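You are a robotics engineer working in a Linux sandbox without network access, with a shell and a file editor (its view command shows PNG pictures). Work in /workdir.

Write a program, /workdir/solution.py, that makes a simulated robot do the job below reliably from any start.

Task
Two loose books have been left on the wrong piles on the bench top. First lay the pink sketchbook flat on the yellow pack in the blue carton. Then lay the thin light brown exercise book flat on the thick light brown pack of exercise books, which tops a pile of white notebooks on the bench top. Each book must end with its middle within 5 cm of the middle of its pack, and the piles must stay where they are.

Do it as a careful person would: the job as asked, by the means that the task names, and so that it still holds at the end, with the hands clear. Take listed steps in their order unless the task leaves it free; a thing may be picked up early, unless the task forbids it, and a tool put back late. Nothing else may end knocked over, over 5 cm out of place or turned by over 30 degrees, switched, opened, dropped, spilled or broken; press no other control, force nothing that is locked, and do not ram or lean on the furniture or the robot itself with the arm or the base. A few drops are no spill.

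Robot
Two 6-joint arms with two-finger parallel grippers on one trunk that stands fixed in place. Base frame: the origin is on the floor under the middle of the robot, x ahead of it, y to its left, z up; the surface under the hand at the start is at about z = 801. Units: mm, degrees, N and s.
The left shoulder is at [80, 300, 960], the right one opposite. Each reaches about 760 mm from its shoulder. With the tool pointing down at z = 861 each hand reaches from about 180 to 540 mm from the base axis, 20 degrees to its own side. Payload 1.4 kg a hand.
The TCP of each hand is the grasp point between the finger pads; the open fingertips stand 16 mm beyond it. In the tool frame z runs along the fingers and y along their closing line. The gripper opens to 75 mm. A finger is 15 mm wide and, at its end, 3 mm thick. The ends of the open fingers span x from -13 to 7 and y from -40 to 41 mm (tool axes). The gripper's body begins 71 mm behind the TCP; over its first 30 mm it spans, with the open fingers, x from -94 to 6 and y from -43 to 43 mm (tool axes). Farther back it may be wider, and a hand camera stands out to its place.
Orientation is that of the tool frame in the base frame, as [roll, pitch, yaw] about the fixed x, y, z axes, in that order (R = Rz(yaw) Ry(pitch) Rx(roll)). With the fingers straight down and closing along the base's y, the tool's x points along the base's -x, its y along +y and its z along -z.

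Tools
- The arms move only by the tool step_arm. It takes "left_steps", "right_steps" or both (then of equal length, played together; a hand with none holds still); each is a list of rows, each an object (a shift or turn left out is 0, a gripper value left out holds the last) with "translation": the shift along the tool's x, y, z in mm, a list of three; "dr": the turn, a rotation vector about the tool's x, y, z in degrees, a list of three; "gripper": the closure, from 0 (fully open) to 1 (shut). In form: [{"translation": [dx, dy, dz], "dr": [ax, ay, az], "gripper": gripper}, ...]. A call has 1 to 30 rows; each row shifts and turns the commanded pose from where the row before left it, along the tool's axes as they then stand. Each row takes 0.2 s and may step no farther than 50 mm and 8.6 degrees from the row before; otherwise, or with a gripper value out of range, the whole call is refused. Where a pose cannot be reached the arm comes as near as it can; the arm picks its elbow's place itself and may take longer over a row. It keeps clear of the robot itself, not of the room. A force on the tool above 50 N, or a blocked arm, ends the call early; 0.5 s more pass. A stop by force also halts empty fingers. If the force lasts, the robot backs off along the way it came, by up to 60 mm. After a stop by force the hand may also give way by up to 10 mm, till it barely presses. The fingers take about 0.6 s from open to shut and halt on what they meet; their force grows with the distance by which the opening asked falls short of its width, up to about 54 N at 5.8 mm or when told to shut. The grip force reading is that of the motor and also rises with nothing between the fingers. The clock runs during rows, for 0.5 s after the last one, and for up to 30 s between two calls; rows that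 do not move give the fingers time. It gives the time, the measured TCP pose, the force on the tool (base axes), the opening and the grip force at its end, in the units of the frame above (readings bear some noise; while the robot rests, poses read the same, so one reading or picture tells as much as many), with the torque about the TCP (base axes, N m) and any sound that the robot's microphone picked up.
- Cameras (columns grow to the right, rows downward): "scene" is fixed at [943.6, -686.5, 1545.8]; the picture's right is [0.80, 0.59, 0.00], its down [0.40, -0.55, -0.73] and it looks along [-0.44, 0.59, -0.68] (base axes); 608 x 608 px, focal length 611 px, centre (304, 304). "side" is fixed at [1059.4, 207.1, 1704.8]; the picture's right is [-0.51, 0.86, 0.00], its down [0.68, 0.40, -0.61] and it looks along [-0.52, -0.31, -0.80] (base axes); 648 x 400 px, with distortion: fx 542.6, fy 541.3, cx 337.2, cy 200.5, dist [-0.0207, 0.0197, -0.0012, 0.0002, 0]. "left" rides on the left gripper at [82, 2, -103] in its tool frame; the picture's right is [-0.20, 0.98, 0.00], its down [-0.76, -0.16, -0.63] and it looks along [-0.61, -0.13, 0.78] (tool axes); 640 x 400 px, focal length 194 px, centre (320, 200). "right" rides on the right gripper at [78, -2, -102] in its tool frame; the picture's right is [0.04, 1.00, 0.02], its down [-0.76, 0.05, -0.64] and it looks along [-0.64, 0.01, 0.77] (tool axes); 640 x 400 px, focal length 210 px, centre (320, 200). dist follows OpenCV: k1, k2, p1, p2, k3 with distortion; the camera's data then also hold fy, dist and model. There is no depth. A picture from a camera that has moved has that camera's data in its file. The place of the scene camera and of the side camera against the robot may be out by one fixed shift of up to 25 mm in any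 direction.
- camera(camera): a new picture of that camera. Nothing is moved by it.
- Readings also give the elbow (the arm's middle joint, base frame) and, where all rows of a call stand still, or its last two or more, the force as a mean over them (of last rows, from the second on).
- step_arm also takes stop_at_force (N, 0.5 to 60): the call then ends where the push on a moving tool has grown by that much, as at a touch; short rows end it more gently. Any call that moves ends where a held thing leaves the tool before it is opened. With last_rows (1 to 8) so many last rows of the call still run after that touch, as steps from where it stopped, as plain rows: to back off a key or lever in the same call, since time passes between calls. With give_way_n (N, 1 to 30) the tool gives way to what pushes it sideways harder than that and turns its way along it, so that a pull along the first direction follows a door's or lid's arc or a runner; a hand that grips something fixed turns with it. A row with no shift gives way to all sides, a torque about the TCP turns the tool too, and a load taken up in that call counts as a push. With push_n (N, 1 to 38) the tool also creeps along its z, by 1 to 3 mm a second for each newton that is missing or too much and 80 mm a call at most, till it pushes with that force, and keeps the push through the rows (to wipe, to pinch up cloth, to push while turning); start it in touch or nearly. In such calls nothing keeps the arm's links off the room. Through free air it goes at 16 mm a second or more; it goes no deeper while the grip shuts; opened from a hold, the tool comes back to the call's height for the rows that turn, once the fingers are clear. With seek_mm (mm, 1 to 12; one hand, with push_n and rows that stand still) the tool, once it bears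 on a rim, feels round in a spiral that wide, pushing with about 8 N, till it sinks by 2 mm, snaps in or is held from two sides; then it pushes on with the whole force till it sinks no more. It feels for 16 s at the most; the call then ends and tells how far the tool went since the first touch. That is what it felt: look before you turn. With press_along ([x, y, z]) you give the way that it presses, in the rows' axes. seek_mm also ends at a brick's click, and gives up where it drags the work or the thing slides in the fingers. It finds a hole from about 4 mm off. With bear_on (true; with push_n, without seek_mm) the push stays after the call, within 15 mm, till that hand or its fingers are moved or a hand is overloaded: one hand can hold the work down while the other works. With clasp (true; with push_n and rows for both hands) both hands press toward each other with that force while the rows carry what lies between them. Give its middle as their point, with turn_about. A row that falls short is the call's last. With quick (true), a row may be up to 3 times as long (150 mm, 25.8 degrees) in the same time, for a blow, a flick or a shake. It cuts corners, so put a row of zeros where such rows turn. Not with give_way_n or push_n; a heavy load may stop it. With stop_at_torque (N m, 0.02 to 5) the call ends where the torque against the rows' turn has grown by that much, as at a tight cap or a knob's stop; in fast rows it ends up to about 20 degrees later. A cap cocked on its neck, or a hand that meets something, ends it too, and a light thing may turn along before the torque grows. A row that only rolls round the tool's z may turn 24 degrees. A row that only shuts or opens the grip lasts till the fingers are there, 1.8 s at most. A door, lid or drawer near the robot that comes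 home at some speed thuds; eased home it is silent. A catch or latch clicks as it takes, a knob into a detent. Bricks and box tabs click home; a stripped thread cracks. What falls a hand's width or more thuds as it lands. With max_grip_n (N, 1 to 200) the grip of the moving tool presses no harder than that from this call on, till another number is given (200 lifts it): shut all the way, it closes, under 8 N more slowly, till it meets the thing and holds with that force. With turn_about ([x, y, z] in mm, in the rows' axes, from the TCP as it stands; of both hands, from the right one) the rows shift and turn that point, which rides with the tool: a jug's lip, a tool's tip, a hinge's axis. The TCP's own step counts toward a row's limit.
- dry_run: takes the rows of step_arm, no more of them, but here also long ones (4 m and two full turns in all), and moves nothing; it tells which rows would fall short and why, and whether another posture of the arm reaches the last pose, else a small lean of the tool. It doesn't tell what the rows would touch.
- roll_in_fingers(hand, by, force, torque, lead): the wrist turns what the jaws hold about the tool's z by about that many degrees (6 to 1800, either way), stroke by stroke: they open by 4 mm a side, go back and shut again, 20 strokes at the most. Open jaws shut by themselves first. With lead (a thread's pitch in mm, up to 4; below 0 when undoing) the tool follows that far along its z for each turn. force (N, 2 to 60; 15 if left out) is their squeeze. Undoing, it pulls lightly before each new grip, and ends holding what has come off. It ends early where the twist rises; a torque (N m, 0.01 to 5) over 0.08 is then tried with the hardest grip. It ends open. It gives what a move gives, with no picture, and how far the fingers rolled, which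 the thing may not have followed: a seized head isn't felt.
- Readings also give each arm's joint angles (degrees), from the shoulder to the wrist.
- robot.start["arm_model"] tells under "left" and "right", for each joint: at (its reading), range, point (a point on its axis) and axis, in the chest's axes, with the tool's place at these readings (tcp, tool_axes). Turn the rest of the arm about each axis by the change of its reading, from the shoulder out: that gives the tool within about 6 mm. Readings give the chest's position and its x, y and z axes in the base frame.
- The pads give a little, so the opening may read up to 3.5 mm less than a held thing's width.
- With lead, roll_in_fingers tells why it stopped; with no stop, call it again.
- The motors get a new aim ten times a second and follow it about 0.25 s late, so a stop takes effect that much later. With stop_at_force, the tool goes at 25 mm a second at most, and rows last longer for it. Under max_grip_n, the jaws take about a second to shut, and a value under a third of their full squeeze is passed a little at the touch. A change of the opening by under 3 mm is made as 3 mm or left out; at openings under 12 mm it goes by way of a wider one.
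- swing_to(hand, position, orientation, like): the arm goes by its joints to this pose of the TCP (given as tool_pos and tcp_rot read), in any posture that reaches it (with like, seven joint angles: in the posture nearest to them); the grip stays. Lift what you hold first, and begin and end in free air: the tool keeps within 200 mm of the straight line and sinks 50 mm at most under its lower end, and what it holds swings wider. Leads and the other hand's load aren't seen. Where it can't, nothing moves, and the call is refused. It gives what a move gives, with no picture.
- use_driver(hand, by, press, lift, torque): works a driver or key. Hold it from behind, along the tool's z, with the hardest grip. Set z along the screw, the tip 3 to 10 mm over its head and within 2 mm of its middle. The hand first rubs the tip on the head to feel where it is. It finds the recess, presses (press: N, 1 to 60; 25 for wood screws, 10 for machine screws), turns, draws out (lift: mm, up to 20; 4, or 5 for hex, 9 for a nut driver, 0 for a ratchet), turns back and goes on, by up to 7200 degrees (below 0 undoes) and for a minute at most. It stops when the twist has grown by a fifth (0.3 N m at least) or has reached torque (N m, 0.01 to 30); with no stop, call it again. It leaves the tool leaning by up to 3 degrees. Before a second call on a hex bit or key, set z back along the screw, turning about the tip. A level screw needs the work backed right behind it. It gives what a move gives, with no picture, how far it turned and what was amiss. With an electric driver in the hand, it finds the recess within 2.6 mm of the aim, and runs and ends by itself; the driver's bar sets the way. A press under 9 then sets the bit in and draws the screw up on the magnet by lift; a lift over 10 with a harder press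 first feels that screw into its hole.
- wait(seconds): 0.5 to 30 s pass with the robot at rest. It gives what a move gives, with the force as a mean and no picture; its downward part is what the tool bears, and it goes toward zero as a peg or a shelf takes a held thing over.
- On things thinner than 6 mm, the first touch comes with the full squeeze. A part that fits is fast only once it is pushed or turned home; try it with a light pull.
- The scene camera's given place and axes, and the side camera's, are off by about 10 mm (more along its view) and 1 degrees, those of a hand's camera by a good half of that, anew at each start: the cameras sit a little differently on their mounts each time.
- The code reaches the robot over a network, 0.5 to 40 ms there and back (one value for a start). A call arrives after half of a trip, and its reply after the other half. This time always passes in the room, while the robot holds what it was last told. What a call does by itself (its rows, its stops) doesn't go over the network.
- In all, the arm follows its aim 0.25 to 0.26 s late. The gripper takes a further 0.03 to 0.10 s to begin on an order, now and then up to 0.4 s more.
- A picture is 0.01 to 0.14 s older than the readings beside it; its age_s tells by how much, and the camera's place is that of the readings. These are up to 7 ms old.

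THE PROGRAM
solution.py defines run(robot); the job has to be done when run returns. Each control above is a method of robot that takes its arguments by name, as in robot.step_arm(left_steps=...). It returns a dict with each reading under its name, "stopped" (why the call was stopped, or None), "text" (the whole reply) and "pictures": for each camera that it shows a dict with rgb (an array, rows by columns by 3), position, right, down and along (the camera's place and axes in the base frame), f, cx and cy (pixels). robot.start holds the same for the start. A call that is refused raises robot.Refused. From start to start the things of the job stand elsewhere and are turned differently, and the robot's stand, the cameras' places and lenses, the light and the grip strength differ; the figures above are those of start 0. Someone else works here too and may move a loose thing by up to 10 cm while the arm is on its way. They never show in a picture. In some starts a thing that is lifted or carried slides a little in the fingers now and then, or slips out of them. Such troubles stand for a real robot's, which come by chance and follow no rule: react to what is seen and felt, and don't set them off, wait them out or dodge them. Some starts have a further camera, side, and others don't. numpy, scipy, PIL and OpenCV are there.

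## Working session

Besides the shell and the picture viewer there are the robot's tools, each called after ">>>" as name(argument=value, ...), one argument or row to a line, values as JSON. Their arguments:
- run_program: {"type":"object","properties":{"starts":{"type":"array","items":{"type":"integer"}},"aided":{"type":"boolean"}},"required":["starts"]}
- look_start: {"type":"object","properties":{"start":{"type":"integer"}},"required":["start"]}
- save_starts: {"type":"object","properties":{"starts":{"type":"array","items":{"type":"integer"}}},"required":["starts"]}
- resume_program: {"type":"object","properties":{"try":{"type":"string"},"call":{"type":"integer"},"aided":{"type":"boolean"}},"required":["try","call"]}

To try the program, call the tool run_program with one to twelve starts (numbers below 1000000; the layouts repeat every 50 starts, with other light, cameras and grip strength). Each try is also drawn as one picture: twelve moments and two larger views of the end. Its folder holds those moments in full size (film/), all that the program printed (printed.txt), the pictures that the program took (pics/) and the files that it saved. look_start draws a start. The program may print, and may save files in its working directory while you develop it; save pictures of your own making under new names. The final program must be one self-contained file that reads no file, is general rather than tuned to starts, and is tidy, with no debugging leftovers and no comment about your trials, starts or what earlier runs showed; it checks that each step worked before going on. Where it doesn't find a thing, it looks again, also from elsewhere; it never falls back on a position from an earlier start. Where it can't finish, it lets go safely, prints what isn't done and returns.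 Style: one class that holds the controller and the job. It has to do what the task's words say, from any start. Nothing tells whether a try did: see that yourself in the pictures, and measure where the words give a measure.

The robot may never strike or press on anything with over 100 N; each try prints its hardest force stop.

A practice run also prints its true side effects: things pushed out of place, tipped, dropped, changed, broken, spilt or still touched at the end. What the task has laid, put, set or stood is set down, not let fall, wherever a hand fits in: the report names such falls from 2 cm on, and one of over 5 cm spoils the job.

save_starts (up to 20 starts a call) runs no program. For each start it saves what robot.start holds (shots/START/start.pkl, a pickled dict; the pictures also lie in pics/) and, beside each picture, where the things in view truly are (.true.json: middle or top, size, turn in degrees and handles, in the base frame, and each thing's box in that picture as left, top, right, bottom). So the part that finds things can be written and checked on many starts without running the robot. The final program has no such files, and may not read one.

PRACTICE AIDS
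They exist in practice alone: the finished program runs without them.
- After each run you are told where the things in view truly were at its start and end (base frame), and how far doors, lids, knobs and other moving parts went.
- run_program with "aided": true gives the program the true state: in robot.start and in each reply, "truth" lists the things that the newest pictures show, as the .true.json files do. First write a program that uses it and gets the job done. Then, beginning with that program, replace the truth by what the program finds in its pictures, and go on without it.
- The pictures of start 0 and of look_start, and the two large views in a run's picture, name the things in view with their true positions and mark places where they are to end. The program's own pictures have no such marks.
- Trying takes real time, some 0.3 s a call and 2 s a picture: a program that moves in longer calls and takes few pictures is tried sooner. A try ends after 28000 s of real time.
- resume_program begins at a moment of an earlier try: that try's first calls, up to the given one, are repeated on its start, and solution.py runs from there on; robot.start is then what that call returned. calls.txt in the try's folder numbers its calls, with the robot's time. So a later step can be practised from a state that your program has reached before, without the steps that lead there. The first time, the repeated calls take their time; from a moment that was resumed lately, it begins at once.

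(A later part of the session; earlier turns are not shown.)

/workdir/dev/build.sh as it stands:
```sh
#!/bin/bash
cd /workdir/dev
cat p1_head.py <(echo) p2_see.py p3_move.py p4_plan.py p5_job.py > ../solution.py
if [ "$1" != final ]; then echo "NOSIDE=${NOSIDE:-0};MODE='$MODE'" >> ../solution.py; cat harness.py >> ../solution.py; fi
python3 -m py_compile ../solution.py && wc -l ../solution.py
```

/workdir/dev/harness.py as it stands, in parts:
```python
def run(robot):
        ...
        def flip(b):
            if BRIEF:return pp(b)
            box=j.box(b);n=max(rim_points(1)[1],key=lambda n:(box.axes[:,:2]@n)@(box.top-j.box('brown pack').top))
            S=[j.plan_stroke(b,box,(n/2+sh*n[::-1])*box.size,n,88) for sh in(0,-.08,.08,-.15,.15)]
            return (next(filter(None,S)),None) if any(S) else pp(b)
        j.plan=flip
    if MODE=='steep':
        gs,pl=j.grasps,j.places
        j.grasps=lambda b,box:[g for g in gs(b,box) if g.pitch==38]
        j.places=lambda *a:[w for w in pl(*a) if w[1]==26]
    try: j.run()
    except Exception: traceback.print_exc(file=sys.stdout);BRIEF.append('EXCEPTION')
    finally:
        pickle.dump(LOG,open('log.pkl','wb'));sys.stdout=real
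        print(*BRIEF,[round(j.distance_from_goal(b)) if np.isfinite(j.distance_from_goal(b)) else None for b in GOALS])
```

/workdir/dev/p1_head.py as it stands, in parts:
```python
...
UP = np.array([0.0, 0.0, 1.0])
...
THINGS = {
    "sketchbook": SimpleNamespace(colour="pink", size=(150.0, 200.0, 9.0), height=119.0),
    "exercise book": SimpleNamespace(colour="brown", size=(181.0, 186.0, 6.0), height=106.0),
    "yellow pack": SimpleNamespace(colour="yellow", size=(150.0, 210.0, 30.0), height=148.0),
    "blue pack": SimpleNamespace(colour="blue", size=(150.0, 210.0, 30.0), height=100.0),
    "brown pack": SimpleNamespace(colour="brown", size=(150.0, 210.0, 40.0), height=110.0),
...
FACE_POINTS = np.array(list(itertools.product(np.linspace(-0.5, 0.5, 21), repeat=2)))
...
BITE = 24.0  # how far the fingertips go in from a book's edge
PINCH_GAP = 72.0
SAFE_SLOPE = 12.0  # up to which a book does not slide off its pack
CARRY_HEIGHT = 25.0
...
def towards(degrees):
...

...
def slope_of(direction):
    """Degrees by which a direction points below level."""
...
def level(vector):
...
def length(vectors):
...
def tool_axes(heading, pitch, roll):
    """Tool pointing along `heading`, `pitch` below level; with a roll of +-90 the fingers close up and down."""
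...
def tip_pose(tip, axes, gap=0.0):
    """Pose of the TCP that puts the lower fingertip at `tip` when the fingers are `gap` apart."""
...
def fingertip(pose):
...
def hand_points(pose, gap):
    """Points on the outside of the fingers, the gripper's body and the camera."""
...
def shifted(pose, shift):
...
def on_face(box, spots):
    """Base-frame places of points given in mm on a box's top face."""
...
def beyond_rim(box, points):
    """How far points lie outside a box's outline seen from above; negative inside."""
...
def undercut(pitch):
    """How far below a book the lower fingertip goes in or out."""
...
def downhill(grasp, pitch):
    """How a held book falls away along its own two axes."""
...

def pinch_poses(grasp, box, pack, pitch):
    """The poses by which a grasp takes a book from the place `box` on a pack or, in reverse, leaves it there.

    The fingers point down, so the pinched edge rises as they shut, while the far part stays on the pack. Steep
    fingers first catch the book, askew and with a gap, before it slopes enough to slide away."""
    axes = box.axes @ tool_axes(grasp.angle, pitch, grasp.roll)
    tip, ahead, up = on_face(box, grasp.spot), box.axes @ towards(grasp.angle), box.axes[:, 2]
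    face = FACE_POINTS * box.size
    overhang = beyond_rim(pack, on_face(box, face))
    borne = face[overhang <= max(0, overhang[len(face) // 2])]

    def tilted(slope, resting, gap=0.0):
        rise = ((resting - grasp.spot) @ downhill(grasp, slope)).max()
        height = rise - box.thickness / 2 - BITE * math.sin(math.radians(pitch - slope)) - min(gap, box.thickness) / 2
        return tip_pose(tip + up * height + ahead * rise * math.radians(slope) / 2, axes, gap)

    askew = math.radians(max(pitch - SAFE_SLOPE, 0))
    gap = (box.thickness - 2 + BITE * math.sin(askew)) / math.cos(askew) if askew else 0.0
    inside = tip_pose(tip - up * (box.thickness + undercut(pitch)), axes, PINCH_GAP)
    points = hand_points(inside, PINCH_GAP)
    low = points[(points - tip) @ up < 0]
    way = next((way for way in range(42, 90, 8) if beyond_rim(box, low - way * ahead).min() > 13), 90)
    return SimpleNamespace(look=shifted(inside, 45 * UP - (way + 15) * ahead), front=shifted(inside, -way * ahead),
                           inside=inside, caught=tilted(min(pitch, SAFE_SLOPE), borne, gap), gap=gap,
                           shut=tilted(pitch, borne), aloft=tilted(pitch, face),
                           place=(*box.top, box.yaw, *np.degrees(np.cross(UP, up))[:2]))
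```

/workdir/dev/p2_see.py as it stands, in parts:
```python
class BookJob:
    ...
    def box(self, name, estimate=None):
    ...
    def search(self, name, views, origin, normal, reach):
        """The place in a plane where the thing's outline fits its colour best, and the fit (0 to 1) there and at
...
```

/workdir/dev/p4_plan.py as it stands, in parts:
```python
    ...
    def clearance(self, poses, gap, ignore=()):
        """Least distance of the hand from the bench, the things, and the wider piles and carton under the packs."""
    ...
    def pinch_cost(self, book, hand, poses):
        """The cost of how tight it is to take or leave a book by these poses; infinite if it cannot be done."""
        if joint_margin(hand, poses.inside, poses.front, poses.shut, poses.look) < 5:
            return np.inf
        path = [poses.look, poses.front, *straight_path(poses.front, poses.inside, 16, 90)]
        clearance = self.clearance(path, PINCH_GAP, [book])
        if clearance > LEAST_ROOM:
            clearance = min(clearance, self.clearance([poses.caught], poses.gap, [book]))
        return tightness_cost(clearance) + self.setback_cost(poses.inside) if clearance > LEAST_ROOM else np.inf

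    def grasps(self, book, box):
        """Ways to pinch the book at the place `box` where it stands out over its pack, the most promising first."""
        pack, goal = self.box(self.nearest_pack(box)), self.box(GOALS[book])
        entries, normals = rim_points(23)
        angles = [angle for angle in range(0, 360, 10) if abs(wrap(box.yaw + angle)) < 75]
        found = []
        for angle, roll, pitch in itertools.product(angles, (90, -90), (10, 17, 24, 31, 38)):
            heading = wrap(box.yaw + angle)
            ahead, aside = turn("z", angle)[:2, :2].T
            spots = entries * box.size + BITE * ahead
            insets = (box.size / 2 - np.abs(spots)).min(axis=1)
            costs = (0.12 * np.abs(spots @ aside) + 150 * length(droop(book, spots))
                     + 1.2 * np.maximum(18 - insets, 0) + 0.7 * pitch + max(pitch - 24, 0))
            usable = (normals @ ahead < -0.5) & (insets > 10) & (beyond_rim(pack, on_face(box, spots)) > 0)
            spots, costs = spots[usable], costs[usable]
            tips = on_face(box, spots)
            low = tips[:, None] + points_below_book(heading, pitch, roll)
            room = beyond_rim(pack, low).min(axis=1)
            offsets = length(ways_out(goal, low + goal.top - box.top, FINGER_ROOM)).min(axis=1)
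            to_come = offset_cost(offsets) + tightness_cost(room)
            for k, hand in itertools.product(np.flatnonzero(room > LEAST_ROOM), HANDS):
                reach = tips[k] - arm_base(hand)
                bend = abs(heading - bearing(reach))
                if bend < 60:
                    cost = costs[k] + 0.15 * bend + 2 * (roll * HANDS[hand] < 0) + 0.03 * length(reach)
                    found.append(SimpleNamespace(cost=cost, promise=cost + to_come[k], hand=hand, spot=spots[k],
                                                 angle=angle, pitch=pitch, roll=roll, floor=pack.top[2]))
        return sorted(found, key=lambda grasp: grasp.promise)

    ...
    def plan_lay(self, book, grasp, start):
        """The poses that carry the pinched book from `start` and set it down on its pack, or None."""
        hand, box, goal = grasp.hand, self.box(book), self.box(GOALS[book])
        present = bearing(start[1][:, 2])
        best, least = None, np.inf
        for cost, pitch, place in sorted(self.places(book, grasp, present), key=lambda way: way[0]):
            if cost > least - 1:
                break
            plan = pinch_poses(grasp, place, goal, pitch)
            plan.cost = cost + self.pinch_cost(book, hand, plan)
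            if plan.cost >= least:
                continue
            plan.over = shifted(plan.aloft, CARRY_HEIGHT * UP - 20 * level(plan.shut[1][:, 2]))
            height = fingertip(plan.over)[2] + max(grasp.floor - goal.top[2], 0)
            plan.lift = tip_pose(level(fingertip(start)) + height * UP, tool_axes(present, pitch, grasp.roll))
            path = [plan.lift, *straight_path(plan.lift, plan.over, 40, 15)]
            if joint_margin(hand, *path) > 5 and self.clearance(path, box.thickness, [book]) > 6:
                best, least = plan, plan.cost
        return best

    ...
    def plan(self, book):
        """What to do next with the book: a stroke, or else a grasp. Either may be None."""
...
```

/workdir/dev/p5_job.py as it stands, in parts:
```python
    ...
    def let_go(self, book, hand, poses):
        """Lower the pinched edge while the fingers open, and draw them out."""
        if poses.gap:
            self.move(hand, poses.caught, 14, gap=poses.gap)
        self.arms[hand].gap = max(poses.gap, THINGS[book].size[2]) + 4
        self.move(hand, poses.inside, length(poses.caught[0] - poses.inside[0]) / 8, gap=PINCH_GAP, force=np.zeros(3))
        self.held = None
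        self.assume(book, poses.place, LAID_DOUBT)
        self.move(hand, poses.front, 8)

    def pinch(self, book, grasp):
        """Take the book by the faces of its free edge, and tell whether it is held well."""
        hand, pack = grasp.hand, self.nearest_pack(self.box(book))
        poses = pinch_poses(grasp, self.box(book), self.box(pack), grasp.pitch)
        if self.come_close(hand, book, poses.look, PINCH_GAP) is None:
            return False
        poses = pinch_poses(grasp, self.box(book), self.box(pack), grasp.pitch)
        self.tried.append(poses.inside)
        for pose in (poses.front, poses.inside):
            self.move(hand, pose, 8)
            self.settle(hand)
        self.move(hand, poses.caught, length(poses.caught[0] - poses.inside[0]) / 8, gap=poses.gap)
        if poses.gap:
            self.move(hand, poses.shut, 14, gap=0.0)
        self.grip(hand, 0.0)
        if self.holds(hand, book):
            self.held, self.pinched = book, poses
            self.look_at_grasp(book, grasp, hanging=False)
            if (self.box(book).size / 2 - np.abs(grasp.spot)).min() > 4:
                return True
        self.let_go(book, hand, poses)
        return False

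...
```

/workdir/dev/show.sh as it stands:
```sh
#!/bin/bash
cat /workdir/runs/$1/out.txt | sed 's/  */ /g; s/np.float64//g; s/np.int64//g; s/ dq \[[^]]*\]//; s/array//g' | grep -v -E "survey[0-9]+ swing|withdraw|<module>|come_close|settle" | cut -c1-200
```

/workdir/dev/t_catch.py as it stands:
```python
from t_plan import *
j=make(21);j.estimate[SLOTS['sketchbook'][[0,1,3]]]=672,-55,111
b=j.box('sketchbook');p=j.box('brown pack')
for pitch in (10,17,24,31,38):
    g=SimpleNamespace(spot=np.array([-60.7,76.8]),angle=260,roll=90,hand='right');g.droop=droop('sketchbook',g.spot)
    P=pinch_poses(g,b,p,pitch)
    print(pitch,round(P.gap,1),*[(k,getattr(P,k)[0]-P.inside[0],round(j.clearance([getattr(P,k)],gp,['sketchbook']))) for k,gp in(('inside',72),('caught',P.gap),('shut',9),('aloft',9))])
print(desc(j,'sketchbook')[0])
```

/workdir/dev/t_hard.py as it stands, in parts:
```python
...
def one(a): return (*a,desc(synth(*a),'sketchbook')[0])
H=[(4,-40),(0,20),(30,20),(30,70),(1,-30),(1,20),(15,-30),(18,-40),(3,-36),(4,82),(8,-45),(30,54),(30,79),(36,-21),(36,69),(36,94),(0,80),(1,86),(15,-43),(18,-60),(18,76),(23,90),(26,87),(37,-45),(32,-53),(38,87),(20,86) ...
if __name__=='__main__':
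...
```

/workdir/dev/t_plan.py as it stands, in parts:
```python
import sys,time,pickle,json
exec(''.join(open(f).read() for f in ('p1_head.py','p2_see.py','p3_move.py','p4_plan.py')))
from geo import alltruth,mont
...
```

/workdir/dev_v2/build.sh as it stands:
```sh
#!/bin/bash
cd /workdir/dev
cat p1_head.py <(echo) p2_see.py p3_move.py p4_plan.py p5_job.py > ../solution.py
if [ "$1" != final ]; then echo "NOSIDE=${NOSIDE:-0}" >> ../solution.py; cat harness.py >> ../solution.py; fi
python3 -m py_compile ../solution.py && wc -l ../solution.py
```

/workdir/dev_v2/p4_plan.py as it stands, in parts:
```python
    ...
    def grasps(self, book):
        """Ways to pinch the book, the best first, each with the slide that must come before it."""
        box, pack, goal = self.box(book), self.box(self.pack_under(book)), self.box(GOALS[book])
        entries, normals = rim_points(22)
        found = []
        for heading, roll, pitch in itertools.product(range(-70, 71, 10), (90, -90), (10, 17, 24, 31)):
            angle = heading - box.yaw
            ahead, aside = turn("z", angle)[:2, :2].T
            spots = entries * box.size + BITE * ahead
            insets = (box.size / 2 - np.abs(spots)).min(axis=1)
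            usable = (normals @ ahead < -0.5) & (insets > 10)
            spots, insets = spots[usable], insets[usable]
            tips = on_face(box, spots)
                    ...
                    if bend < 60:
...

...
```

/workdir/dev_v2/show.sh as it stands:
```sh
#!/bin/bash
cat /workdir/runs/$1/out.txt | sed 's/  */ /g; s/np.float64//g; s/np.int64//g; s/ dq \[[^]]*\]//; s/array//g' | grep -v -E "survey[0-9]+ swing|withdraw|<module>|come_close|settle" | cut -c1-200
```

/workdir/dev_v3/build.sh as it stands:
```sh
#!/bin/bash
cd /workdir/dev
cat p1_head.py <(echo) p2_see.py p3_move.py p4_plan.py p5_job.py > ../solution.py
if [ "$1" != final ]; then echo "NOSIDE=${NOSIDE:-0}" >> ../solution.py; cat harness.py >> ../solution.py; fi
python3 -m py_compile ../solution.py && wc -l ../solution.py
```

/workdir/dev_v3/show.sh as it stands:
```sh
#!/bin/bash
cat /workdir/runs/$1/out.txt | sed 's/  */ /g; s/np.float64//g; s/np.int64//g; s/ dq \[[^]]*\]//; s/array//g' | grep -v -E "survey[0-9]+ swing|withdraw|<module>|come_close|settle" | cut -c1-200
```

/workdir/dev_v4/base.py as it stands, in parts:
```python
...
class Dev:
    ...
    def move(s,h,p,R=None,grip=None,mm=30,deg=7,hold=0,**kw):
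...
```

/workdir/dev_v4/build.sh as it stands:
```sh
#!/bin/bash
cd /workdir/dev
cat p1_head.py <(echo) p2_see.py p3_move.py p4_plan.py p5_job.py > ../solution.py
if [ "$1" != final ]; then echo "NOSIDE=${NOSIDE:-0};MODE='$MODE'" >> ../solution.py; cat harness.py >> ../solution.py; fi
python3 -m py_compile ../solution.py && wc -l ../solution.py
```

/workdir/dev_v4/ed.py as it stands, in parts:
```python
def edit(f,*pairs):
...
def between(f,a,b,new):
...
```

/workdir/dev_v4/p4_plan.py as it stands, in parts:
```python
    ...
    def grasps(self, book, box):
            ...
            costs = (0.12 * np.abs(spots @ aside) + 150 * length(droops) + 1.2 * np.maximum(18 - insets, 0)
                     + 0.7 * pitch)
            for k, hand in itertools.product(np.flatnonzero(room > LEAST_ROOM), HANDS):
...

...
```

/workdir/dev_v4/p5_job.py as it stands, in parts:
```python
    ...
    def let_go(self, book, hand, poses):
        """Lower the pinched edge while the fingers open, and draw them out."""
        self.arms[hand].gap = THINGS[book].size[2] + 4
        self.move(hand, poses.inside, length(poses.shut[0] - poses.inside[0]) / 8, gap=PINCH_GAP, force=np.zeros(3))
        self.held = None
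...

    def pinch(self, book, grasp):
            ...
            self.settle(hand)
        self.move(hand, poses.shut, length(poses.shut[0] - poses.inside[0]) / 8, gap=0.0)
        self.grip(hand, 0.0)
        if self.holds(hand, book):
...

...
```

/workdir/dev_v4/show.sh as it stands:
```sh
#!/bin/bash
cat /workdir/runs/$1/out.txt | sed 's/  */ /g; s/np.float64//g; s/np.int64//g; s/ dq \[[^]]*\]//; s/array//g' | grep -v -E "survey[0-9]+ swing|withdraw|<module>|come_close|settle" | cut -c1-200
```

```bash
cd /workdir/dev && python3 - <<'E'
from ed import *
between('p1_head.py','def pinch_poses(',None,'''def pinch_poses(grasp, box, pack, pitch):
    """The poses by which a grasp takes a book from the place `box` on a pack or, in reverse, leaves it there.

    The fingers point down, so the pinched edge rises as they shut, while the far part stays on the pack. Steep
    fingers first catch the book askew, so that it cannot slide away, and then level off as they shut."""
    tip, ahead, up = on_face(box, grasp.spot), box.axes @ towards(grasp.angle), box.axes[:, 2]
    face = FACE_POINTS * box.size
    borne = face[beyond_rim(pack, on_face(box, face)) < max(beyond_rim(pack, box.top) + 1, 0)]

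    def pose(height, advance, tool_pitch, gap):
        axes = box.axes @ tool_axes(grasp.angle, tool_pitch, grasp.roll)
        return tip_pose(tip + height * up + advance * ahead, axes, gap)

    def rise(resting, slope):
        return ((resting - grasp.spot) @ downhill(grasp, slope)).max()

    slope = min(pitch, (pitch + GENTLE_PITCH) / 2)
    advance = rise(borne, slope) * math.radians(slope) / 2 + BITE / math.cos(math.radians(pitch)) - BITE
    shut, aloft = (pose(rise(resting, slope) - box.thickness / 2, advance, slope, 0.0) for resting in (borne, face))
    caught, gap = shut, 0.0
    if pitch > GENTLE_PITCH:
        askew = math.radians(pitch - CATCH_SLOPE)
        below = box.thickness + BITE * math.sin(askew)
        gap = (below - 1) / math.cos(askew)
        caught = pose(rise(borne, CATCH_SLOPE) - below, 2.0, pitch, gap)
    inside = pose(-box.thickness - undercut(pitch), 0.0, pitch, PINCH_GAP)
    points = hand_points(inside, PINCH_GAP)
    low = points[(points - tip) @ up < 0]
    way = next((way for way in range(42, 90, 8) if beyond_rim(box, low - way * ahead).min() > 13), 90)
    return SimpleNamespace(look=shifted(inside, 45 * UP - (way + 15) * ahead), front=shifted(inside, -way * ahead),
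                           inside=inside, caught=caught, gap=gap, shut=shut, aloft=aloft, slope=slope,
                           place=(*box.top, box.yaw, *np.degrees(np.cross(UP, up))[:2]))
''')
edit('p1_head.py','SAFE_SLOPE = 12.0  # up to which a book does not slide off its pack','GENTLE_PITCH, CATCH_SLOPE = 12.0, 6.0  # steeper fingers catch a book as it reaches this slope')
edit('p4_plan.py','tool_axes(present, pitch, grasp.roll)','tool_axes(present, plan.slope, grasp.roll)',
'''            clearance = min(clearance, self.clearance([poses.caught], poses.gap, [book]))''','''            clearance = min(clearance, self.clearance([poses.caught, poses.shut], poses.gap, [book]))''')
edit('p5_job.py','self.move(hand, poses.shut, 14, gap=0.0)','self.move(hand, poses.shut, 12, gap=0.0)','poses.caught, 14,','poses.caught, 12,')
E
python3 t_catch.py | sed 's/array//g'; python3 t_plan.py 8 21 23 27 38 22 | sed 's/([^)]*)//g'; MODE=steep ./build.sh
```

```text
10 0.0 ('inside', ([0., 0., 0.]), -5) ('caught', ([-4., -1.,  8.]), 5) ('shut', ([-4., -1.,  8.]), 5) ('aloft', ([-4., -1., 17.]), 11)
17 12.8 ('inside', ([0., 0., 0.]), -5) ('caught', ([-7., -1., -1.]), 5) ('shut', ([-5., -1., 18.]), 18) ('aloft', ([-5., -1., 31.]), 31)
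24 16.2 ('inside', ([0., 0., 0.]), -3) ('caught', ([-9., -2., -1.]), 12) ('shut', ([-6., -1., 26.]), 30) ('aloft', ([-6., -1., 43.]), 48)
31 20.0 ('inside', ([0., 0., 0.]), 0) ('caught', ([-11.,  -2.,   4.]), 13) ('shut', ([-7., -1., 37.]), 42) ('aloft', ([-7., -1., 58.]), 63)
38 24.4 ('inside', ([0., 0., 0.]), 4) ('caught', ([-12.,  -2.,   9.]), 13) ('shut', ([-6., -1., 50.]), 53) ('aloft', ([-6., -1., 74.]), 77)
[118>110 r -69/25 sk0 p36 r4] 99 r+ [-41  77] hd45 lv-13 p31 lay55/6 o16 (3exer)(14yell) 9s
8 [673 -78] oh103 95 l+ [ 51 -83] hd1 lv83 p31 lay-39/12 o12  10s | 46 r+ [  0 -69] hd2 lv-0 p10 lay2/6 o20  0s
21 [614 -42] oh23 [-1>93 r -78/40 sk0 p36 r8] 77 r+ [-56  79] hd50 lv-10 p17 lay60/6 o15  16s | 86 r- [-55 -72] hd-31 lv12 p10 lay19/6 o28  2s
23 [660  49] oh13 [-1>76 l -88/40 sk0 p36 r7] 61 r+ [-56  79] hd39 lv-10 p17 lay59/6 o15  8s | 90 l+ [-63 -72] hd-33 lv19 p10 lay7/6 o24  2s
27 [622 137] oh6 [-1>74 l -94/40 sk0 p36 r7] 61 r+ [-56  79] hd33 lv-10 p10 lay53/6 o15  10s | [105>95 r -97/25 sk0 p36 r-2] 59 r+ [ 69 -19] hd51 lv-18 p10 lay51/12 o25  3s
38 [637  19] oh11 [-1>78 l -90/40 sk0 p36 r7] 63 r+ [-56  79] hd37 lv-10 p17 lay67/6 o15  10s | 87 r+ [  0 -69] hd-3 lv-0 p10 lay47/12 o43  2s
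22 [690  14] oh47 [-1>71 r 127/40 sk-0 p28 r-7] 53 l+ [44 79] hd-0 lv-1 p10 lay-0/6 o29  6s | 74 r+ [-37 -69] hd5 lv38 p10 lay5/19 o26  1s
1265 ../solution.py
```

>>> run_program(
  starts=[258,273,288,321],
  aided=true,
)

```text
start 258: the program ran to its end; ended at 402 s after 257 calls; force stops 0; side effects: none; picture: runs/024_start258/film.png
truly, at the start (base frame, mm): sketchbook middle [663.0, -34.0, 910.0], turned -179.0 degrees; small notebook pack of five middle [539.0, 196.0, 928.0], turned -84.0 degrees; exercise book middle [637.0, -339.0, 898.0], turned -88.0 degrees; exercise book pack of six middle [673.0, -78.0, 885.0], turned -179.0 degrees; small notebook pack of five middle [539.0, 196.0, 894.0], turned -86.0 degrees; small notebook pack of five middle [542.0, 196.0, 856.0], turned -85.0 degrees; small notebook pack of five middle [542.0, 204.0, 818.0], turned 93.0 degrees; display carton middle [556.0, 204.0, 847.0], turned -88.0 degrees; small notebook pack of five middle [682.0, -338.0, 880.0], turned -88.0 degrees; notebook pack of five middle [702.0, -337.0, 848.0], turned -88.0 degrees; notebook pack of five middle [702.0, -337.0, 813.0], turned -88.0 degrees; bench basket pull handle middle [627.0, 401.0, 1021.0], turned to -0.0 degrees (shut 0.0, open 140.0); notebook pack of five middle [694.0, -57.0, 848.0], turned 2.0 degrees; notebook pack of five middle [694.0, -57.0, 813.0], turned 2.0 degrees; rubber stamp middle [638.0, -608.0, 834.0], turned -70.0 degrees; bench basket front left wheel middle [736.0, 256.0, 826.0], turned to 0.0 degrees (shut 0.0, open 360.0)
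truly, at the end (base frame, mm): sketchbook middle [538.0, 196.0, 947.0], turned -149.0 degrees; small notebook pack of five middle [539.0, 196.0, 928.0], turned -84.0 degrees; exercise book middle [962.0, -358.0, 798.0], turned -89.0 degrees; exercise book pack of six middle [675.0, -77.0, 885.0], turned -178.0 degrees
truly, parts that move: bench basket pull handle turns from 0 (shut) to 140 (open) degrees: -0 at the start, -0 to -0 on the way, -0 at the end; bench basket front left wheel turns from 0 (shut) to 360 (open) degrees: 0 at the start, 0 to 0 on the way, 0 at the end; bench basket front handle turns from 0 (shut) to 92 (open) degrees: -0 at the start, -0 to -0 on the way, -0 at the end; scanner power switch turns from -9 (shut) to 9 (open) degrees: 9 at the start, 9 to 9 on the way, 9 at the end; blue grid notebook cover turns from 0 (shut) to 180 (open) degrees: -0 at the start, -0 to -0 on the way, -0 at the end
pinch:sk push:sk pinch:sk lay:sk pinch:ex push:ex pinch:ex pinch:ex pinch:ex push:ex pinch:ex [1, None]

start 273: the program ran to its end; ended at 144 s after 99 calls; force stops 0; side effects: none; picture: runs/024_start273/film.png
truly, at the start (base frame, mm): sketchbook middle [705.0, 59.0, 919.0], turned 92.0 degrees; small notebook pack of five middle [607.0, 306.0, 937.0], turned -97.0 degrees; exercise book middle [632.0, -235.0, 907.0], turned -93.0 degrees; exercise book pack of six middle [660.0, 49.0, 894.0], turned 92.0 degrees; small notebook pack of five middle [677.0, -238.0, 889.0], turned -93.0 degrees; display carton middle [597.0, 312.0, 858.0], turned -93.0 degrees; small notebook pack of five middle [601.0, 313.0, 827.0], turned 79.0 degrees; small notebook pack of five middle [607.0, 306.0, 903.0], turned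 -99.0 degrees; small notebook pack of five middle [610.0, 305.0, 865.0], turned -98.0 degrees; notebook pack of five middle [697.0, -239.0, 857.0], turned -93.0 degrees; notebook pack of five middle [697.0, -239.0, 822.0], turned -93.0 degrees; rubber stamp middle [613.0, -563.0, 843.0], turned -146.0 degrees; marker pen middle [738.0, -471.0, 814.0], turned -55.0 degrees
truly, at the end (base frame, mm): sketchbook middle [600.0, 296.0, 957.0], turned 121.0 degrees; small notebook pack of five middle [607.0, 306.0, 937.0], turned -97.0 degrees; exercise book middle [661.0, 35.0, 917.0], turned -39.0 degrees; exercise book pack of six middle [660.0, 49.0, 894.0], turned 92.0 degrees
truly, parts that move: bench basket pull handle turns from 0 (shut) to 140 (open) degrees: -0 at the start, -0 to -0 on the way, -0 at the end; bench basket front left wheel turns from 0 (shut) to 360 (open) degrees: 0 at the start, 0 to 0 on the way, 0 at the end; bench basket front handle turns from 0 (shut) to 92 (open) degrees: -0 at the start, -0 to -0 on the way, -0 at the end
push:sk pinch:sk lay:sk pinch:ex lay:ex [10, 14]

start 288: the program ran to its end; ended at 140 s after 92 calls; force stops 0; side effects: none; picture: runs/024_start288/film.png
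truly, at the start (base frame, mm): sketchbook middle [682.0, 28.0, 917.0], turned 90.0 degrees; small notebook pack of five middle [573.0, 289.0, 935.0], turned 91.0 degrees; exercise book middle [607.0, -259.0, 905.0], turned -93.0 degrees; exercise book pack of six middle [637.0, 19.0, 892.0], turned 90.0 degrees; small notebook pack of five middle [652.0, -261.0, 887.0], turned -93.0 degrees; small notebook pack of five middle [564.0, 288.0, 825.0], turned 90.0 degrees; small notebook pack of five middle [570.0, 289.0, 863.0], turned 91.0 degrees; small notebook pack of five middle [573.0, 289.0, 901.0], turned 90.0 degrees; display carton middle [569.0, 288.0, 853.0], turned -93.0 degrees; notebook pack of five middle [672.0, -262.0, 855.0], turned -93.0 degrees; notebook pack of five middle [672.0, -262.0, 820.0], turned -93.0 degrees; rubber stamp middle [611.0, -510.0, 841.0], turned -97.0 degrees; marker pen middle [699.0, -545.0, 811.0], turned -75.0 degrees; bench basket pull handle middle [656.0, 479.0, 1028.0], turned to -0.0 degrees (shut 0.0, open 140.0); notebook pack of five middle [697.0, 15.0, 855.0], turned -4.0 degrees; notebook pack of five middle [697.0, 15.0, 820.0], turned -4.0 degrees
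truly, at the end (base frame, mm): sketchbook middle [556.0, 291.0, 954.0], turned 82.0 degrees; small notebook pack of five middle [573.0, 289.0, 934.0], turned 91.0 degrees; exercise book middle [641.0, -5.0, 915.0], turned -41.0 degrees; exercise book pack of six middle [637.0, 19.0, 892.0], turned 90.0 degrees
truly, parts that move: bench basket pull handle turns from 0 (shut) to 140 (open) degrees: -0 at the start, -0 to -0 on the way, -0 at the end; bench basket front left wheel turns from 0 (shut) to 360 (open) degrees: 0 at the start, 0 to 0 on the way, 0 at the end; bench basket front handle turns from 0 (shut) to 92 (open) degrees: -0 at the start, -0 to -0 on the way, -0 at the end
push:sk pinch:sk lay:sk pinch:ex lay:ex [17, 24]

start 321: the program ran to its end; ended at 363 s after 225 calls; force stops 0; side effects: none; picture: runs/024_start321/film.png
truly, at the start (base frame, mm): sketchbook middle [656.0, -24.0, 920.0], turned 102.0 degrees; small notebook pack of five middle [549.0, 210.0, 938.0], turned -91.0 degrees; exercise book middle [603.0, -331.0, 908.0], turned -91.0 degrees; exercise book pack of six middle [614.0, -42.0, 895.0], turned 102.0 degrees; small notebook pack of five middle [648.0, -332.0, 890.0], turned -91.0 degrees; small notebook pack of five middle [540.0, 217.0, 828.0], turned 94.0 degrees; small notebook pack of five middle [549.0, 210.0, 904.0], turned -93.0 degrees; small notebook pack of five middle [552.0, 209.0, 866.0], turned -92.0 degrees; display carton middle [551.0, 216.0, 856.0], turned -91.0 degrees; notebook pack of five middle [668.0, -332.0, 858.0], turned -91.0 degrees; notebook pack of five middle [668.0, -332.0, 823.0], turned -91.0 degrees; bench basket pull handle middle [633.0, 409.0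, 1031.0], turned to -0.0 degrees (shut 0.0, open 140.0); notebook pack of five middle [676.0, -44.0, 858.0], turned -1.0 degrees; notebook pack of five middle [676.0, -44.0, 823.0], turned -1.0 degrees; rubber stamp middle [669.0, -623.0, 844.0], turned -44.0 degrees; bench basket front left wheel middle [734.0, 258.0, 836.0], turned to 0.0 degrees (shut 0.0, open 360.0)
truly, at the end (base frame, mm): sketchbook middle [543.0, 202.0, 957.0], turned 121.0 degrees; small notebook pack of five middle [549.0, 210.0, 938.0], turned -91.0 degrees; exercise book middle [888.0, -333.0, 808.0], turned -91.0 degrees; exercise book pack of six middle [614.0, -42.0, 895.0], turned 102.0 degrees
truly, parts that move: bench basket pull handle turns from 0 (shut) to 140 (open) degrees: -0 at the start, -0 to -0 on the way, -0 at the end; bench basket front left wheel turns from 0 (shut) to 360 (open) degrees: 0 at the start, 0 to 0 on the way, 0 at the end; bench basket front handle turns from 0 (shut) to 92 (open) degrees: -0 at the start, -0 to -0 on the way, -0 at the end; scanner power switch turns from -9 (shut) to 9 (open) degrees: 9 at the start, 9 to 9 on the way, 9 at the end
push:sk pinch:sk lay:sk pinch:ex pinch:ex pinch:ex push:ex pinch:ex pinch:ex pinch:ex pinch:ex [7, None]
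```

```bash
cd /workdir/dev; python3 t_bite.py 024; for r in 258 321; do echo == $r;./show.sh 024_start$r | sed -n '/PLAN/,$p' | grep -E "PLAN|pinch1|GRASP|T " | cut -c1-120 | grep -v -E "gap 7[0-9]|grip7" | awk '/PLAN/{n=0;p++} n++<7 && p<5'; done
```

```text
('ex', 38) 6 [-23. -24. -25. -27. -16. -11.]
('sk', 38) 4 [-12.  -9. -13. -10.]
== 258
PLAN sketchbook {'cost': (114.7), 'promise': (162.0), 'hand': 'left', 'spot': ([-51.3, 83.5]), 'angle': (0), 'pitch': (3
ACT pinch sketchbook 
 T sketchbook [ 676. -94. 914.5 -179. 0. ]
 #27 pinch1085 move745 l tip [618.2 48. 925.4] err [-0.8 3. -5.7] gap 24.1
 #28 pinch1087 move745 l tip [629.2 45.5 973.6] err [-0.3 0.3 -5.4] gap 0.0
ACT push sketchbook ('right', ([ 0.7, -38. , 0.1]), ([642.1, -17.1, 933.4]), 1, 36, ([ 679.3, -122.1, 922.4]), 3)
 T sketchbook [ 680. -119. 914.5 -178. 0. ]
PLAN sketchbook {'cost': (122.1), 'promise': (133.9), 'hand': 'right', 'spot': ([-51.6, -87.3]), 'angle': (10), 'pitch':
ACT pinch sketchbook 
 T sketchbook [ 689. -114. 922.5 -176. 7. ]
 T brown pack [ 675. -77. 905. -178. 0.]
 #78 pinch1085 move745 r tip [ 641.2 -205.2 934.8] err [-0.1 0.2 -4.6] gap 23.1
 T sketchbook [ 698. -112. 946.5 -175. 25. ]
 #79 pinch1087 move745 r tip [ 652.5 -205.4 988.9] err [-1.3 -2.8 -5.8] gap 8.6
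PLAN exercise book {'cost': (90.4), 'promise': (73.6), 'hand': 'right', 'spot': ([-0. , 69.4]), 'angle': (270), 'pitch':
ACT pinch exercise book 
 T exercise book [ 652. -338. 907. -88. 4.]
 #124 pinch1085 move745 r tip [ 573.5 -340. 925.6] err [-3.1 -0.1 -5.9] gap 21.4
 T exercise book [ 670. -337. 937. -88. 22.]
 #125 pinch1087 move745 r tip [ 589.4 -338.6 986.8] err [-2.7 1. -4. ] gap 5.3
GRASP [-2.9 92.7] -90 [ 0. -4.]
PLAN exercise book {'cost': (110.1), 'promise': (96.0), 'hand': 'right', 'spot': ([53.2, 71. ]), 'angle': (250), 'pitch'
ACT pinch exercise book 
 T exercise book [ 676. -305. 926. -87. 12.]
 #178 pinch1085 move745 r tip [ 593. -249. 961.4] err [-0.8 -0.8 -4.3] gap 20.8
 T exercise book [ 696. -306. 959. -92. 31.]
 #179 pinch1087 move745 r tip [ 616.5 -253.7 1031.2] err [-1.9 1.3 -6.8] gap 5.3
GRASP [55.2 95.9] -106 [-6.4 -8.5]
== 321
PLAN sketchbook {'cost': (122.8), 'promise': (90.3), 'hand': 'right', 'spot': ([-62.8, 76.5]), 'angle': (270), 'pitch': 
ACT pinch sketchbook 
 T sketchbook [676. -57. 927.5 105. 4. ]
 #49 pinch1085 move745 r tip [ 613.5 -134.7 927.4] err [-3.4 -0.1 -6.5] gap 24.1
 T sketchbook [687. -56. 942.5 104. 26. ]
 #50 pinch1087 move745 r tip [ 627.1 -132.9 978.5] err [ 0. -0.8 -3.5] gap 8.6
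GRASP [-62.1 86.2] -91 [ 1.4 -1.7]
PLAN exercise book {'cost': (124.6), 'promise': (102.2), 'hand': 'right', 'spot': ([53.7, 75.5]), 'angle': (230), 'pitch
ACT pinch exercise book 
 T exercise book [ 606. -333. 913. -92. 0.]
 T exercise book [ 608. -334. 912. -92. 0.]
 T exercise book [ 619. -348. 938. -95. 20.]
 #89 pinch1085 move745 r tip [ 536.3 -281.5 971.1] err [ 0.4 -0.7 0.9] gap 21.1
 T exercise book [ 626. -355. 911. -97. 0.]
PLAN exercise book {'cost': (141.0), 'promise': (101.1), 'hand': 'right', 'spot': ([-76.7, -18.4]), 'angle': (310), 'pit
ACT pinch exercise book 
 T exercise book [ 626. -353. 911. -97. 0.]
 T exercise book [ 631. -337. 924. -95. 6.]
 #114 pinch1085 move745 r tip [ 642. -428.1 936.1] err [-0.4 0. -1. ] gap 20.9
 T exercise book [ 638. -321. 911. -94. 0.]
 #115 pinch1087 move745 r tip [ 657.1 -418.9 993. ] err [ 0.6 -0.1 -4.4] gap 0.0
PLAN exercise book {'cost': (150.9), 'promise': (123.9), 'hand': 'right', 'spot': ([76.7, 70. ]), 'angle': (270), 'pitch
ACT pinch exercise book 
 T exercise book [ 652. -326. 954. -97. 23.]
 #139 pinch1085 move745 r tip [ 584. -238.5 998.1] err [0.7 1.2 0.9] gap 20.7
 T exercise book [ 658. -320. 911. -98. 0.]
 #140 pinch1087 move745 r tip [ 612.1 -240.2 1061.1] err [-1.1 1.8 4.2] gap 0.0
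ACT push exercise book ('right', ([ -9.2, -67.4, -0.1]), ([ 659.3, -244.9, 925.2]), -8, 36, ([ 651.9, -373.5, 913. ]), 8
```

```bash
cd /workdir/dev && python3 - <<'E'
from ed import *
between('p1_head.py','def pinch_poses(',None,'''def pinch_poses(grasp, box, pack, pitch):
    """The poses by which a grasp takes a book from the place `box` on a pack or, in reverse, leaves it there.

    The fingers point down, so the pinched edge rises as they shut, while the far part stays on the pack. Steep
    fingers level off meanwhile, or the book would slide away from them."""
    tip, ahead, up = on_face(box, grasp.spot), box.axes @ towards(grasp.angle), box.axes[:, 2]
    slope = min(pitch, GENTLE_SLOPE + (pitch - GENTLE_SLOPE) / 3)
    face = FACE_POINTS * box.size
    rises = (face - grasp.spot) @ downhill(grasp, slope)
    rise = rises[beyond_rim(pack, on_face(box, face)) < max(beyond_rim(pack, box.top) + 1, 0)].max()
    advance = rise * math.radians(slope) / 2 + BITE / math.cos(math.radians(pitch)) - BITE
    steep, gentle = (box.axes @ tool_axes(grasp.angle, each, grasp.roll) for each in (pitch, slope))
    inside = tip_pose(tip - up * (box.thickness + undercut(pitch)), steep, PINCH_GAP)
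    shut = tip_pose(tip + up * (rise - box.thickness / 2) + advance * ahead, gentle)
    points = hand_points(inside, PINCH_GAP)
    low = points[(points - tip) @ up < 0]
    way = next((way for way in range(42, 90, 8) if beyond_rim(box, low - way * ahead).min() > 13), 90)
    return SimpleNamespace(look=shifted(inside, 45 * UP - (way + 15) * ahead), front=shifted(inside, -way * ahead),
                           inside=inside, shut=shut, place=(*box.top, box.yaw, *np.degrees(np.cross(UP, up))[:2]),
                           over=shifted(shut, (rises.max() - rise + CARRY_HEIGHT) * UP - 20 * ahead))
''')
edit('p1_head.py','GENTLE_PITCH, CATCH_SLOPE = 12.0, 6.0  # steeper fingers catch a book as it reaches this slope','GENTLE_SLOPE = 12.0')
edit('p4_plan.py','''            plan.over = shifted(plan.aloft, CARRY_HEIGHT * UP - 20 * level(plan.shut[1][:, 2]))
''','','''            plan.lift = tip_pose(level(fingertip(start)) + height * UP, tool_axes(present, plan.slope, grasp.roll))
''','''            axes = tool_axes(present, slope_of(plan.over[1][:, 2]), grasp.roll)
            plan.lift = tip_pose(level(fingertip(start)) + height * UP, axes)
''',
'''self.clearance([poses.caught, poses.shut], poses.gap, [book]))''','''self.clearance([poses.shut], THINGS[book].size[2], [book]))''',
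'(10, 17, 24, 31, 38)','(10, 17, 24, 31)',' + 0.7 * pitch + max(pitch - 24, 0))',' + 0.7 * pitch)')
edit('p5_job.py','''        if poses.gap:
            self.move(hand, poses.caught, 12, gap=poses.gap)
        self.arms[hand].gap = max(poses.gap, THINGS[book].size[2]) + 4
''','''        self.arms[hand].gap = THINGS[book].size[2] + 4
''','''        self.move(hand, poses.caught, length(poses.caught[0] - poses.inside[0]) / 8, gap=poses.gap)
        if poses.gap:
            self.move(hand, poses.shut, 12, gap=0.0)
''','''        self.move(hand, poses.shut, length(poses.shut[0] - poses.inside[0]) / 8, gap=0.0)
''','poses.caught[0]','poses.shut[0]')
edit('harness.py','g.pitch==38','g.pitch==31')
edit('t_catch.py',"round(P.gap,1),","","('caught',P.gap),","","'aloft'","'over'",",38)",")")
edit('t_hard.py','(4,-40),(0,20),(30,20),(30,70),','(3,-57),(34,-59),(23,-49),(29,-56),(29,92),(37,-56),(21,-45),','(30,54),','')
E
python3 t_catch.py | sed 's/array//g'; python3 t_plan.py 8 21 ; time python3 t_hard.py | sed 's/([^)]*)//g'
```

```text
10 ('inside', ([0., 0., 0.]), -5) ('shut', ([-4., -1.,  8.]), 5) ('over', ([-23.,  -4.,  42.]), 36)
17 ('inside', ([0., 0., 0.]), -5) ('shut', ([-6., -1., 16.]), 15) ('over', ([-25.,  -5.,  54.]), 53)
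24 ('inside', ([0., 0., 0.]), -3) ('shut', ([-8., -1., 21.]), 23) ('over', ([-27.,  -5.,  62.]), 63)
31 ('inside', ([0., 0., 0.]), 0) ('shut', ([-9., -2., 30.]), 31) ('over', ([-29.,  -6.,  73.]), 74)
[-1>103 r -69/25 sk0 p36 r4] 92 r+ [-41  77] hd45 lv-13 p31 lay55/6 o16 (3exer)(14yell) 7s
8 [673 -78] oh103 88 l+ [ 51 -83] hd1 lv83 p31 lay-39/12 o12 (7yell)(14yell) 7s | 46 r+ [  0 -69] hd2 lv-0 p10 lay2/6 o20 (10blue)(14brow) 0s
21 [614 -42] oh23 [-1>93 r -78/40 sk0 p36 r8] 77 r+ [-56  79] hd50 lv-10 p17 lay60/6 o15 (4exer)(23yell) 12s | 86 r- [-55 -72] hd-31 lv12 p10 lay19/6 o28 (9blue)(14brow) 2s
3 -57 [111>92 r -68/25 sk0 p32 r0] 79 r+ [-51 -75] hd22 lv-75 p17 lay52/12 o6  7s
34 -59 [-1>113 l -71/25 sk0 p36 r2] 99 r+ [-51 -66] hd20 lv-67 p31 lay50/12 o14  12s
23 -49 [-1>128 r -60/25 sk0 p28 r0] 114 r+ [-51 -79] hd20 lv-87 p31 lay40/12 o10  7s
29 -56 [-1>118 r -67/25 sk0 p36 r2] 108 r+ [-51 -79] hd14 lv-87 p31 lay64/12 o12  10s
29 92 96 l+ [ 51 -87] hd1 lv95 p31 lay-39/6 o13  8s
37 -56 [-1>116 l -67/25 sk-24 p36 r-3] 89 l- [-51 -87] hd10 lv-95 p10 lay40/6 o17  10s
21 -45 [-1>108 r -56/25 sk0 p36 r0] 97 r+ [-51 -79] hd24 lv-87 p24 lay54/12 o13  8s
1 -30 [-1>86 l -130/55 sk32 p28 r11] 49 r+ [-53  81] hd11 lv12 p10 lay71/6 o15  5s
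1 20 [-1>127 l -80/40 sk-24 p28 r4] 92 r+ [-56  79] hd44 lv-10 p31 lay64/6 o15  9s
15 -30 [-1>135 r 139/75 sk-24 p24 r-9] 79 r- [-47  87] hd10 lv52 p10 lay10/6 o25  5s
18 -40 [-1>128 l -141/55 sk32 p28 r11] 51 l+ [-50  79] hd-10 lv-4 p10 lay-10/6 o25  5s
3 -36 [-1>102 r 133/75 sk-16 p24 r-5] 69 l+ [-47  87] hd8 lv52 p10 lay18/6 o24  6s
4 82 [-1>76 l -109/95 sk24 p36 r0] 41 r+ [47 81] hd31 lv-16 p10 lay71/6 o0  5s
8 -45 [-1>101 r 123/95 sk-8 p28 r0] 68 r- [-51  87] hd23 lv77 p10 lay43/12 o24  10s
30 79 [-1>82 l -112/95 sk24 p32 r6] 44 r+ [47 81] hd34 lv-16 p10 lay74/6 o0  6s
36 -21 NONE  3.0s
36 69 NONE  3.0s
36 94 90 l+ [ 51 -83] hd-7 lv83 p31 lay-47/6 o10  2s
0 80 [-1>104 r -111/95 sk24 p24 r11] 50 r+ [54 71] hd20 lv-35 p10 lay80/6 o2  9s
1 86 [-1>85 l -104/95 sk16 p24 r6] 45 r+ [59 73] hd42 lv-1 p10 lay72/6 o2  9s
15 -43 [-1>125 r 126/75 sk-16 p32 r-9] 94 l+ [-47  87] hd-3 lv52 p31 lay7/6 o27  5s
18 -60 [-1>142 l -71/25 sk-24 p28 r-2] 114 r+ [-51 -54] hd27 lv-44 p31 lay37/6 o26  8s
18 76 [-1>83 l -115/95 sk16 p28 r6] 45 r+ [47 81] hd31 lv-16 p10 lay61/6 o15  8s
23 90 [-1>69 l -101/95 sk8 p36 r-6] 41 r+ [47 81] hd34 lv-16 p10 lay74/6 o0  8s
26 87 [-1>72 l -104/95 sk16 p36 r0] 41 r+ [47 81] hd36 lv-16 p10 lay76/6 o0  9s
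37 -45 [-1>115 r 124/95 sk-16 p24 r-11] 70 l- [-51  79] hd33 lv87 p10 lay-37/6 o11  9s
32 -53 [-1>84 r 116/95 sk-0 p40 r6] 56 l+ [-50  84] hd-8 lv32 p10 lay12/6 o23  10s
38 87 [138>71 l -104/95 sk8 p40 r0] 41 r+ [47 81] hd36 lv-16 p10 lay76/6 o0  9s
20 86 [99>74 l -105/95 sk8 p28 r0] 42 r+ [47 81] hd35 lv-16 p10 lay75/6 o0  6s
25 -55 [-1>88 r 115/95 sk-8 p36 r-6] 59 l+ [-54  79] hd-11 lv42 p10 lay9/6 o27  9s
real	1m53.245s
user	3m39.628s
sys	0m0.117s
```

```bash
cd /workdir/dev && cat > t_over.py <<'E'
import glob,re,sys,math,pickle
import numpy as np
O=[]
for d in sorted(sum((glob.glob(f'/workdir/runs/{p}_*') for p in sys.argv[1:]),[])):
    t=open(d+'/out.txt').read()
    if 'ACT push' not in t:continue
    L=pickle.load(open(d+'/log.pkl','rb'));P=None
    for l in t.split('\n'):
        if l.startswith('ACT push'):
            A=[np.array(x.split(','),float) for x in re.findall(r'\[([^]]*)\]',l)];P=dict(k=0 if 'sketch' in l else 8,shift=A[0],place=A[2],yaw=float(re.findall(r'-?\d+',l)[-1]),h=l.split("'")[1][0],errs=[])
        elif P and ' push1' in l: P['errs'].append(np.array(re.search(r'err \[([^]]*)\]',l).group(1).split(),float))
        elif P and P['errs'] and l.startswith('UPDATE'):
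            e=L[int(l.split()[1])][2]['estimate'][P['k']:];n=np.linalg.norm(P['shift']);u=P['shift']/n
            O.append(f"{d[-12:].split('start')[1]}{P['h']}{math.degrees(math.atan2(u[1],u[0])):.0f}/{n-13:.0f}:{(e[:3]-P['place'])@u:+.0f} e{P['errs'][-3]@u:+.0f} r{e[3]-P['yaw']:+.0f}");P=None
print(*O,sep=' | ')
E
python3 t_over.py '01[789]' '02[0-4]'; MODE=steep ./build.sh
```

```text
200r-74/92:-14 e-16 r+3 | 200r109/75:-22 e-17 r-2 | 200r107/25:-16 e-14 r-3 | 203r-67/92:-5 e-5 r+4 | 203r117/95:-20 e-13 r-5 | 204l55/92:+6 e+11 r-7 | 208r-89/92:-3 e+7 r+7 | 213l90/92:+8 e+5 r-1 | 213l-91/95:+4 e+5 r+9 | 215r-79/92:+3 e+2 r+6 | 215r-73/25:+4 e+4 r+1 | 226l-65/92:+9 e+7 r+9 | 226l-146/25:+5 e+6 r+3 | 239r-56/92:+8 e+7 r+7 | 239l-142/40:-3 e+4 r+3 | 11416l-123/55:-15 e+5 r+12 | 2538l-91/40:+4 e+3 r-1 | 3621r-78/40:+8 e+7 r+1 | 4727l-94/40:+4 e+6 r-1 | 5818l-100/95:+11 e+10 r-0 | 6937r137/25:-1 e+6 r-2 | 7014l118/25:-1 e+4 r+1 | 8135r106/25:+0 e+6 r+0 | 9223l-88/40:+7 e+8 r+0 | 267l-77/25:-4 e-0 r+1 | 273l-88/55:+7 e+6 r+0 | 288l-90/40:-4 e+1 r-1 | 3621r-78/40:+8 e+7 r-1 | 3621r-94/25:+12 e+13 r+1 | 258r-89/25:-3 e+3 r-1 | 258r92/40:+4 e+9 r-0 | 258r-92/55:+6 e+11 r-2 | 273l-88/55:+7 e+7 r+1 | 288l-90/40:-3 e+3 r+0 | 321r-78/40:+3 e+2 r-2 | 321r-98/55:+1 e+3 r-1
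1249 ../solution.py
```

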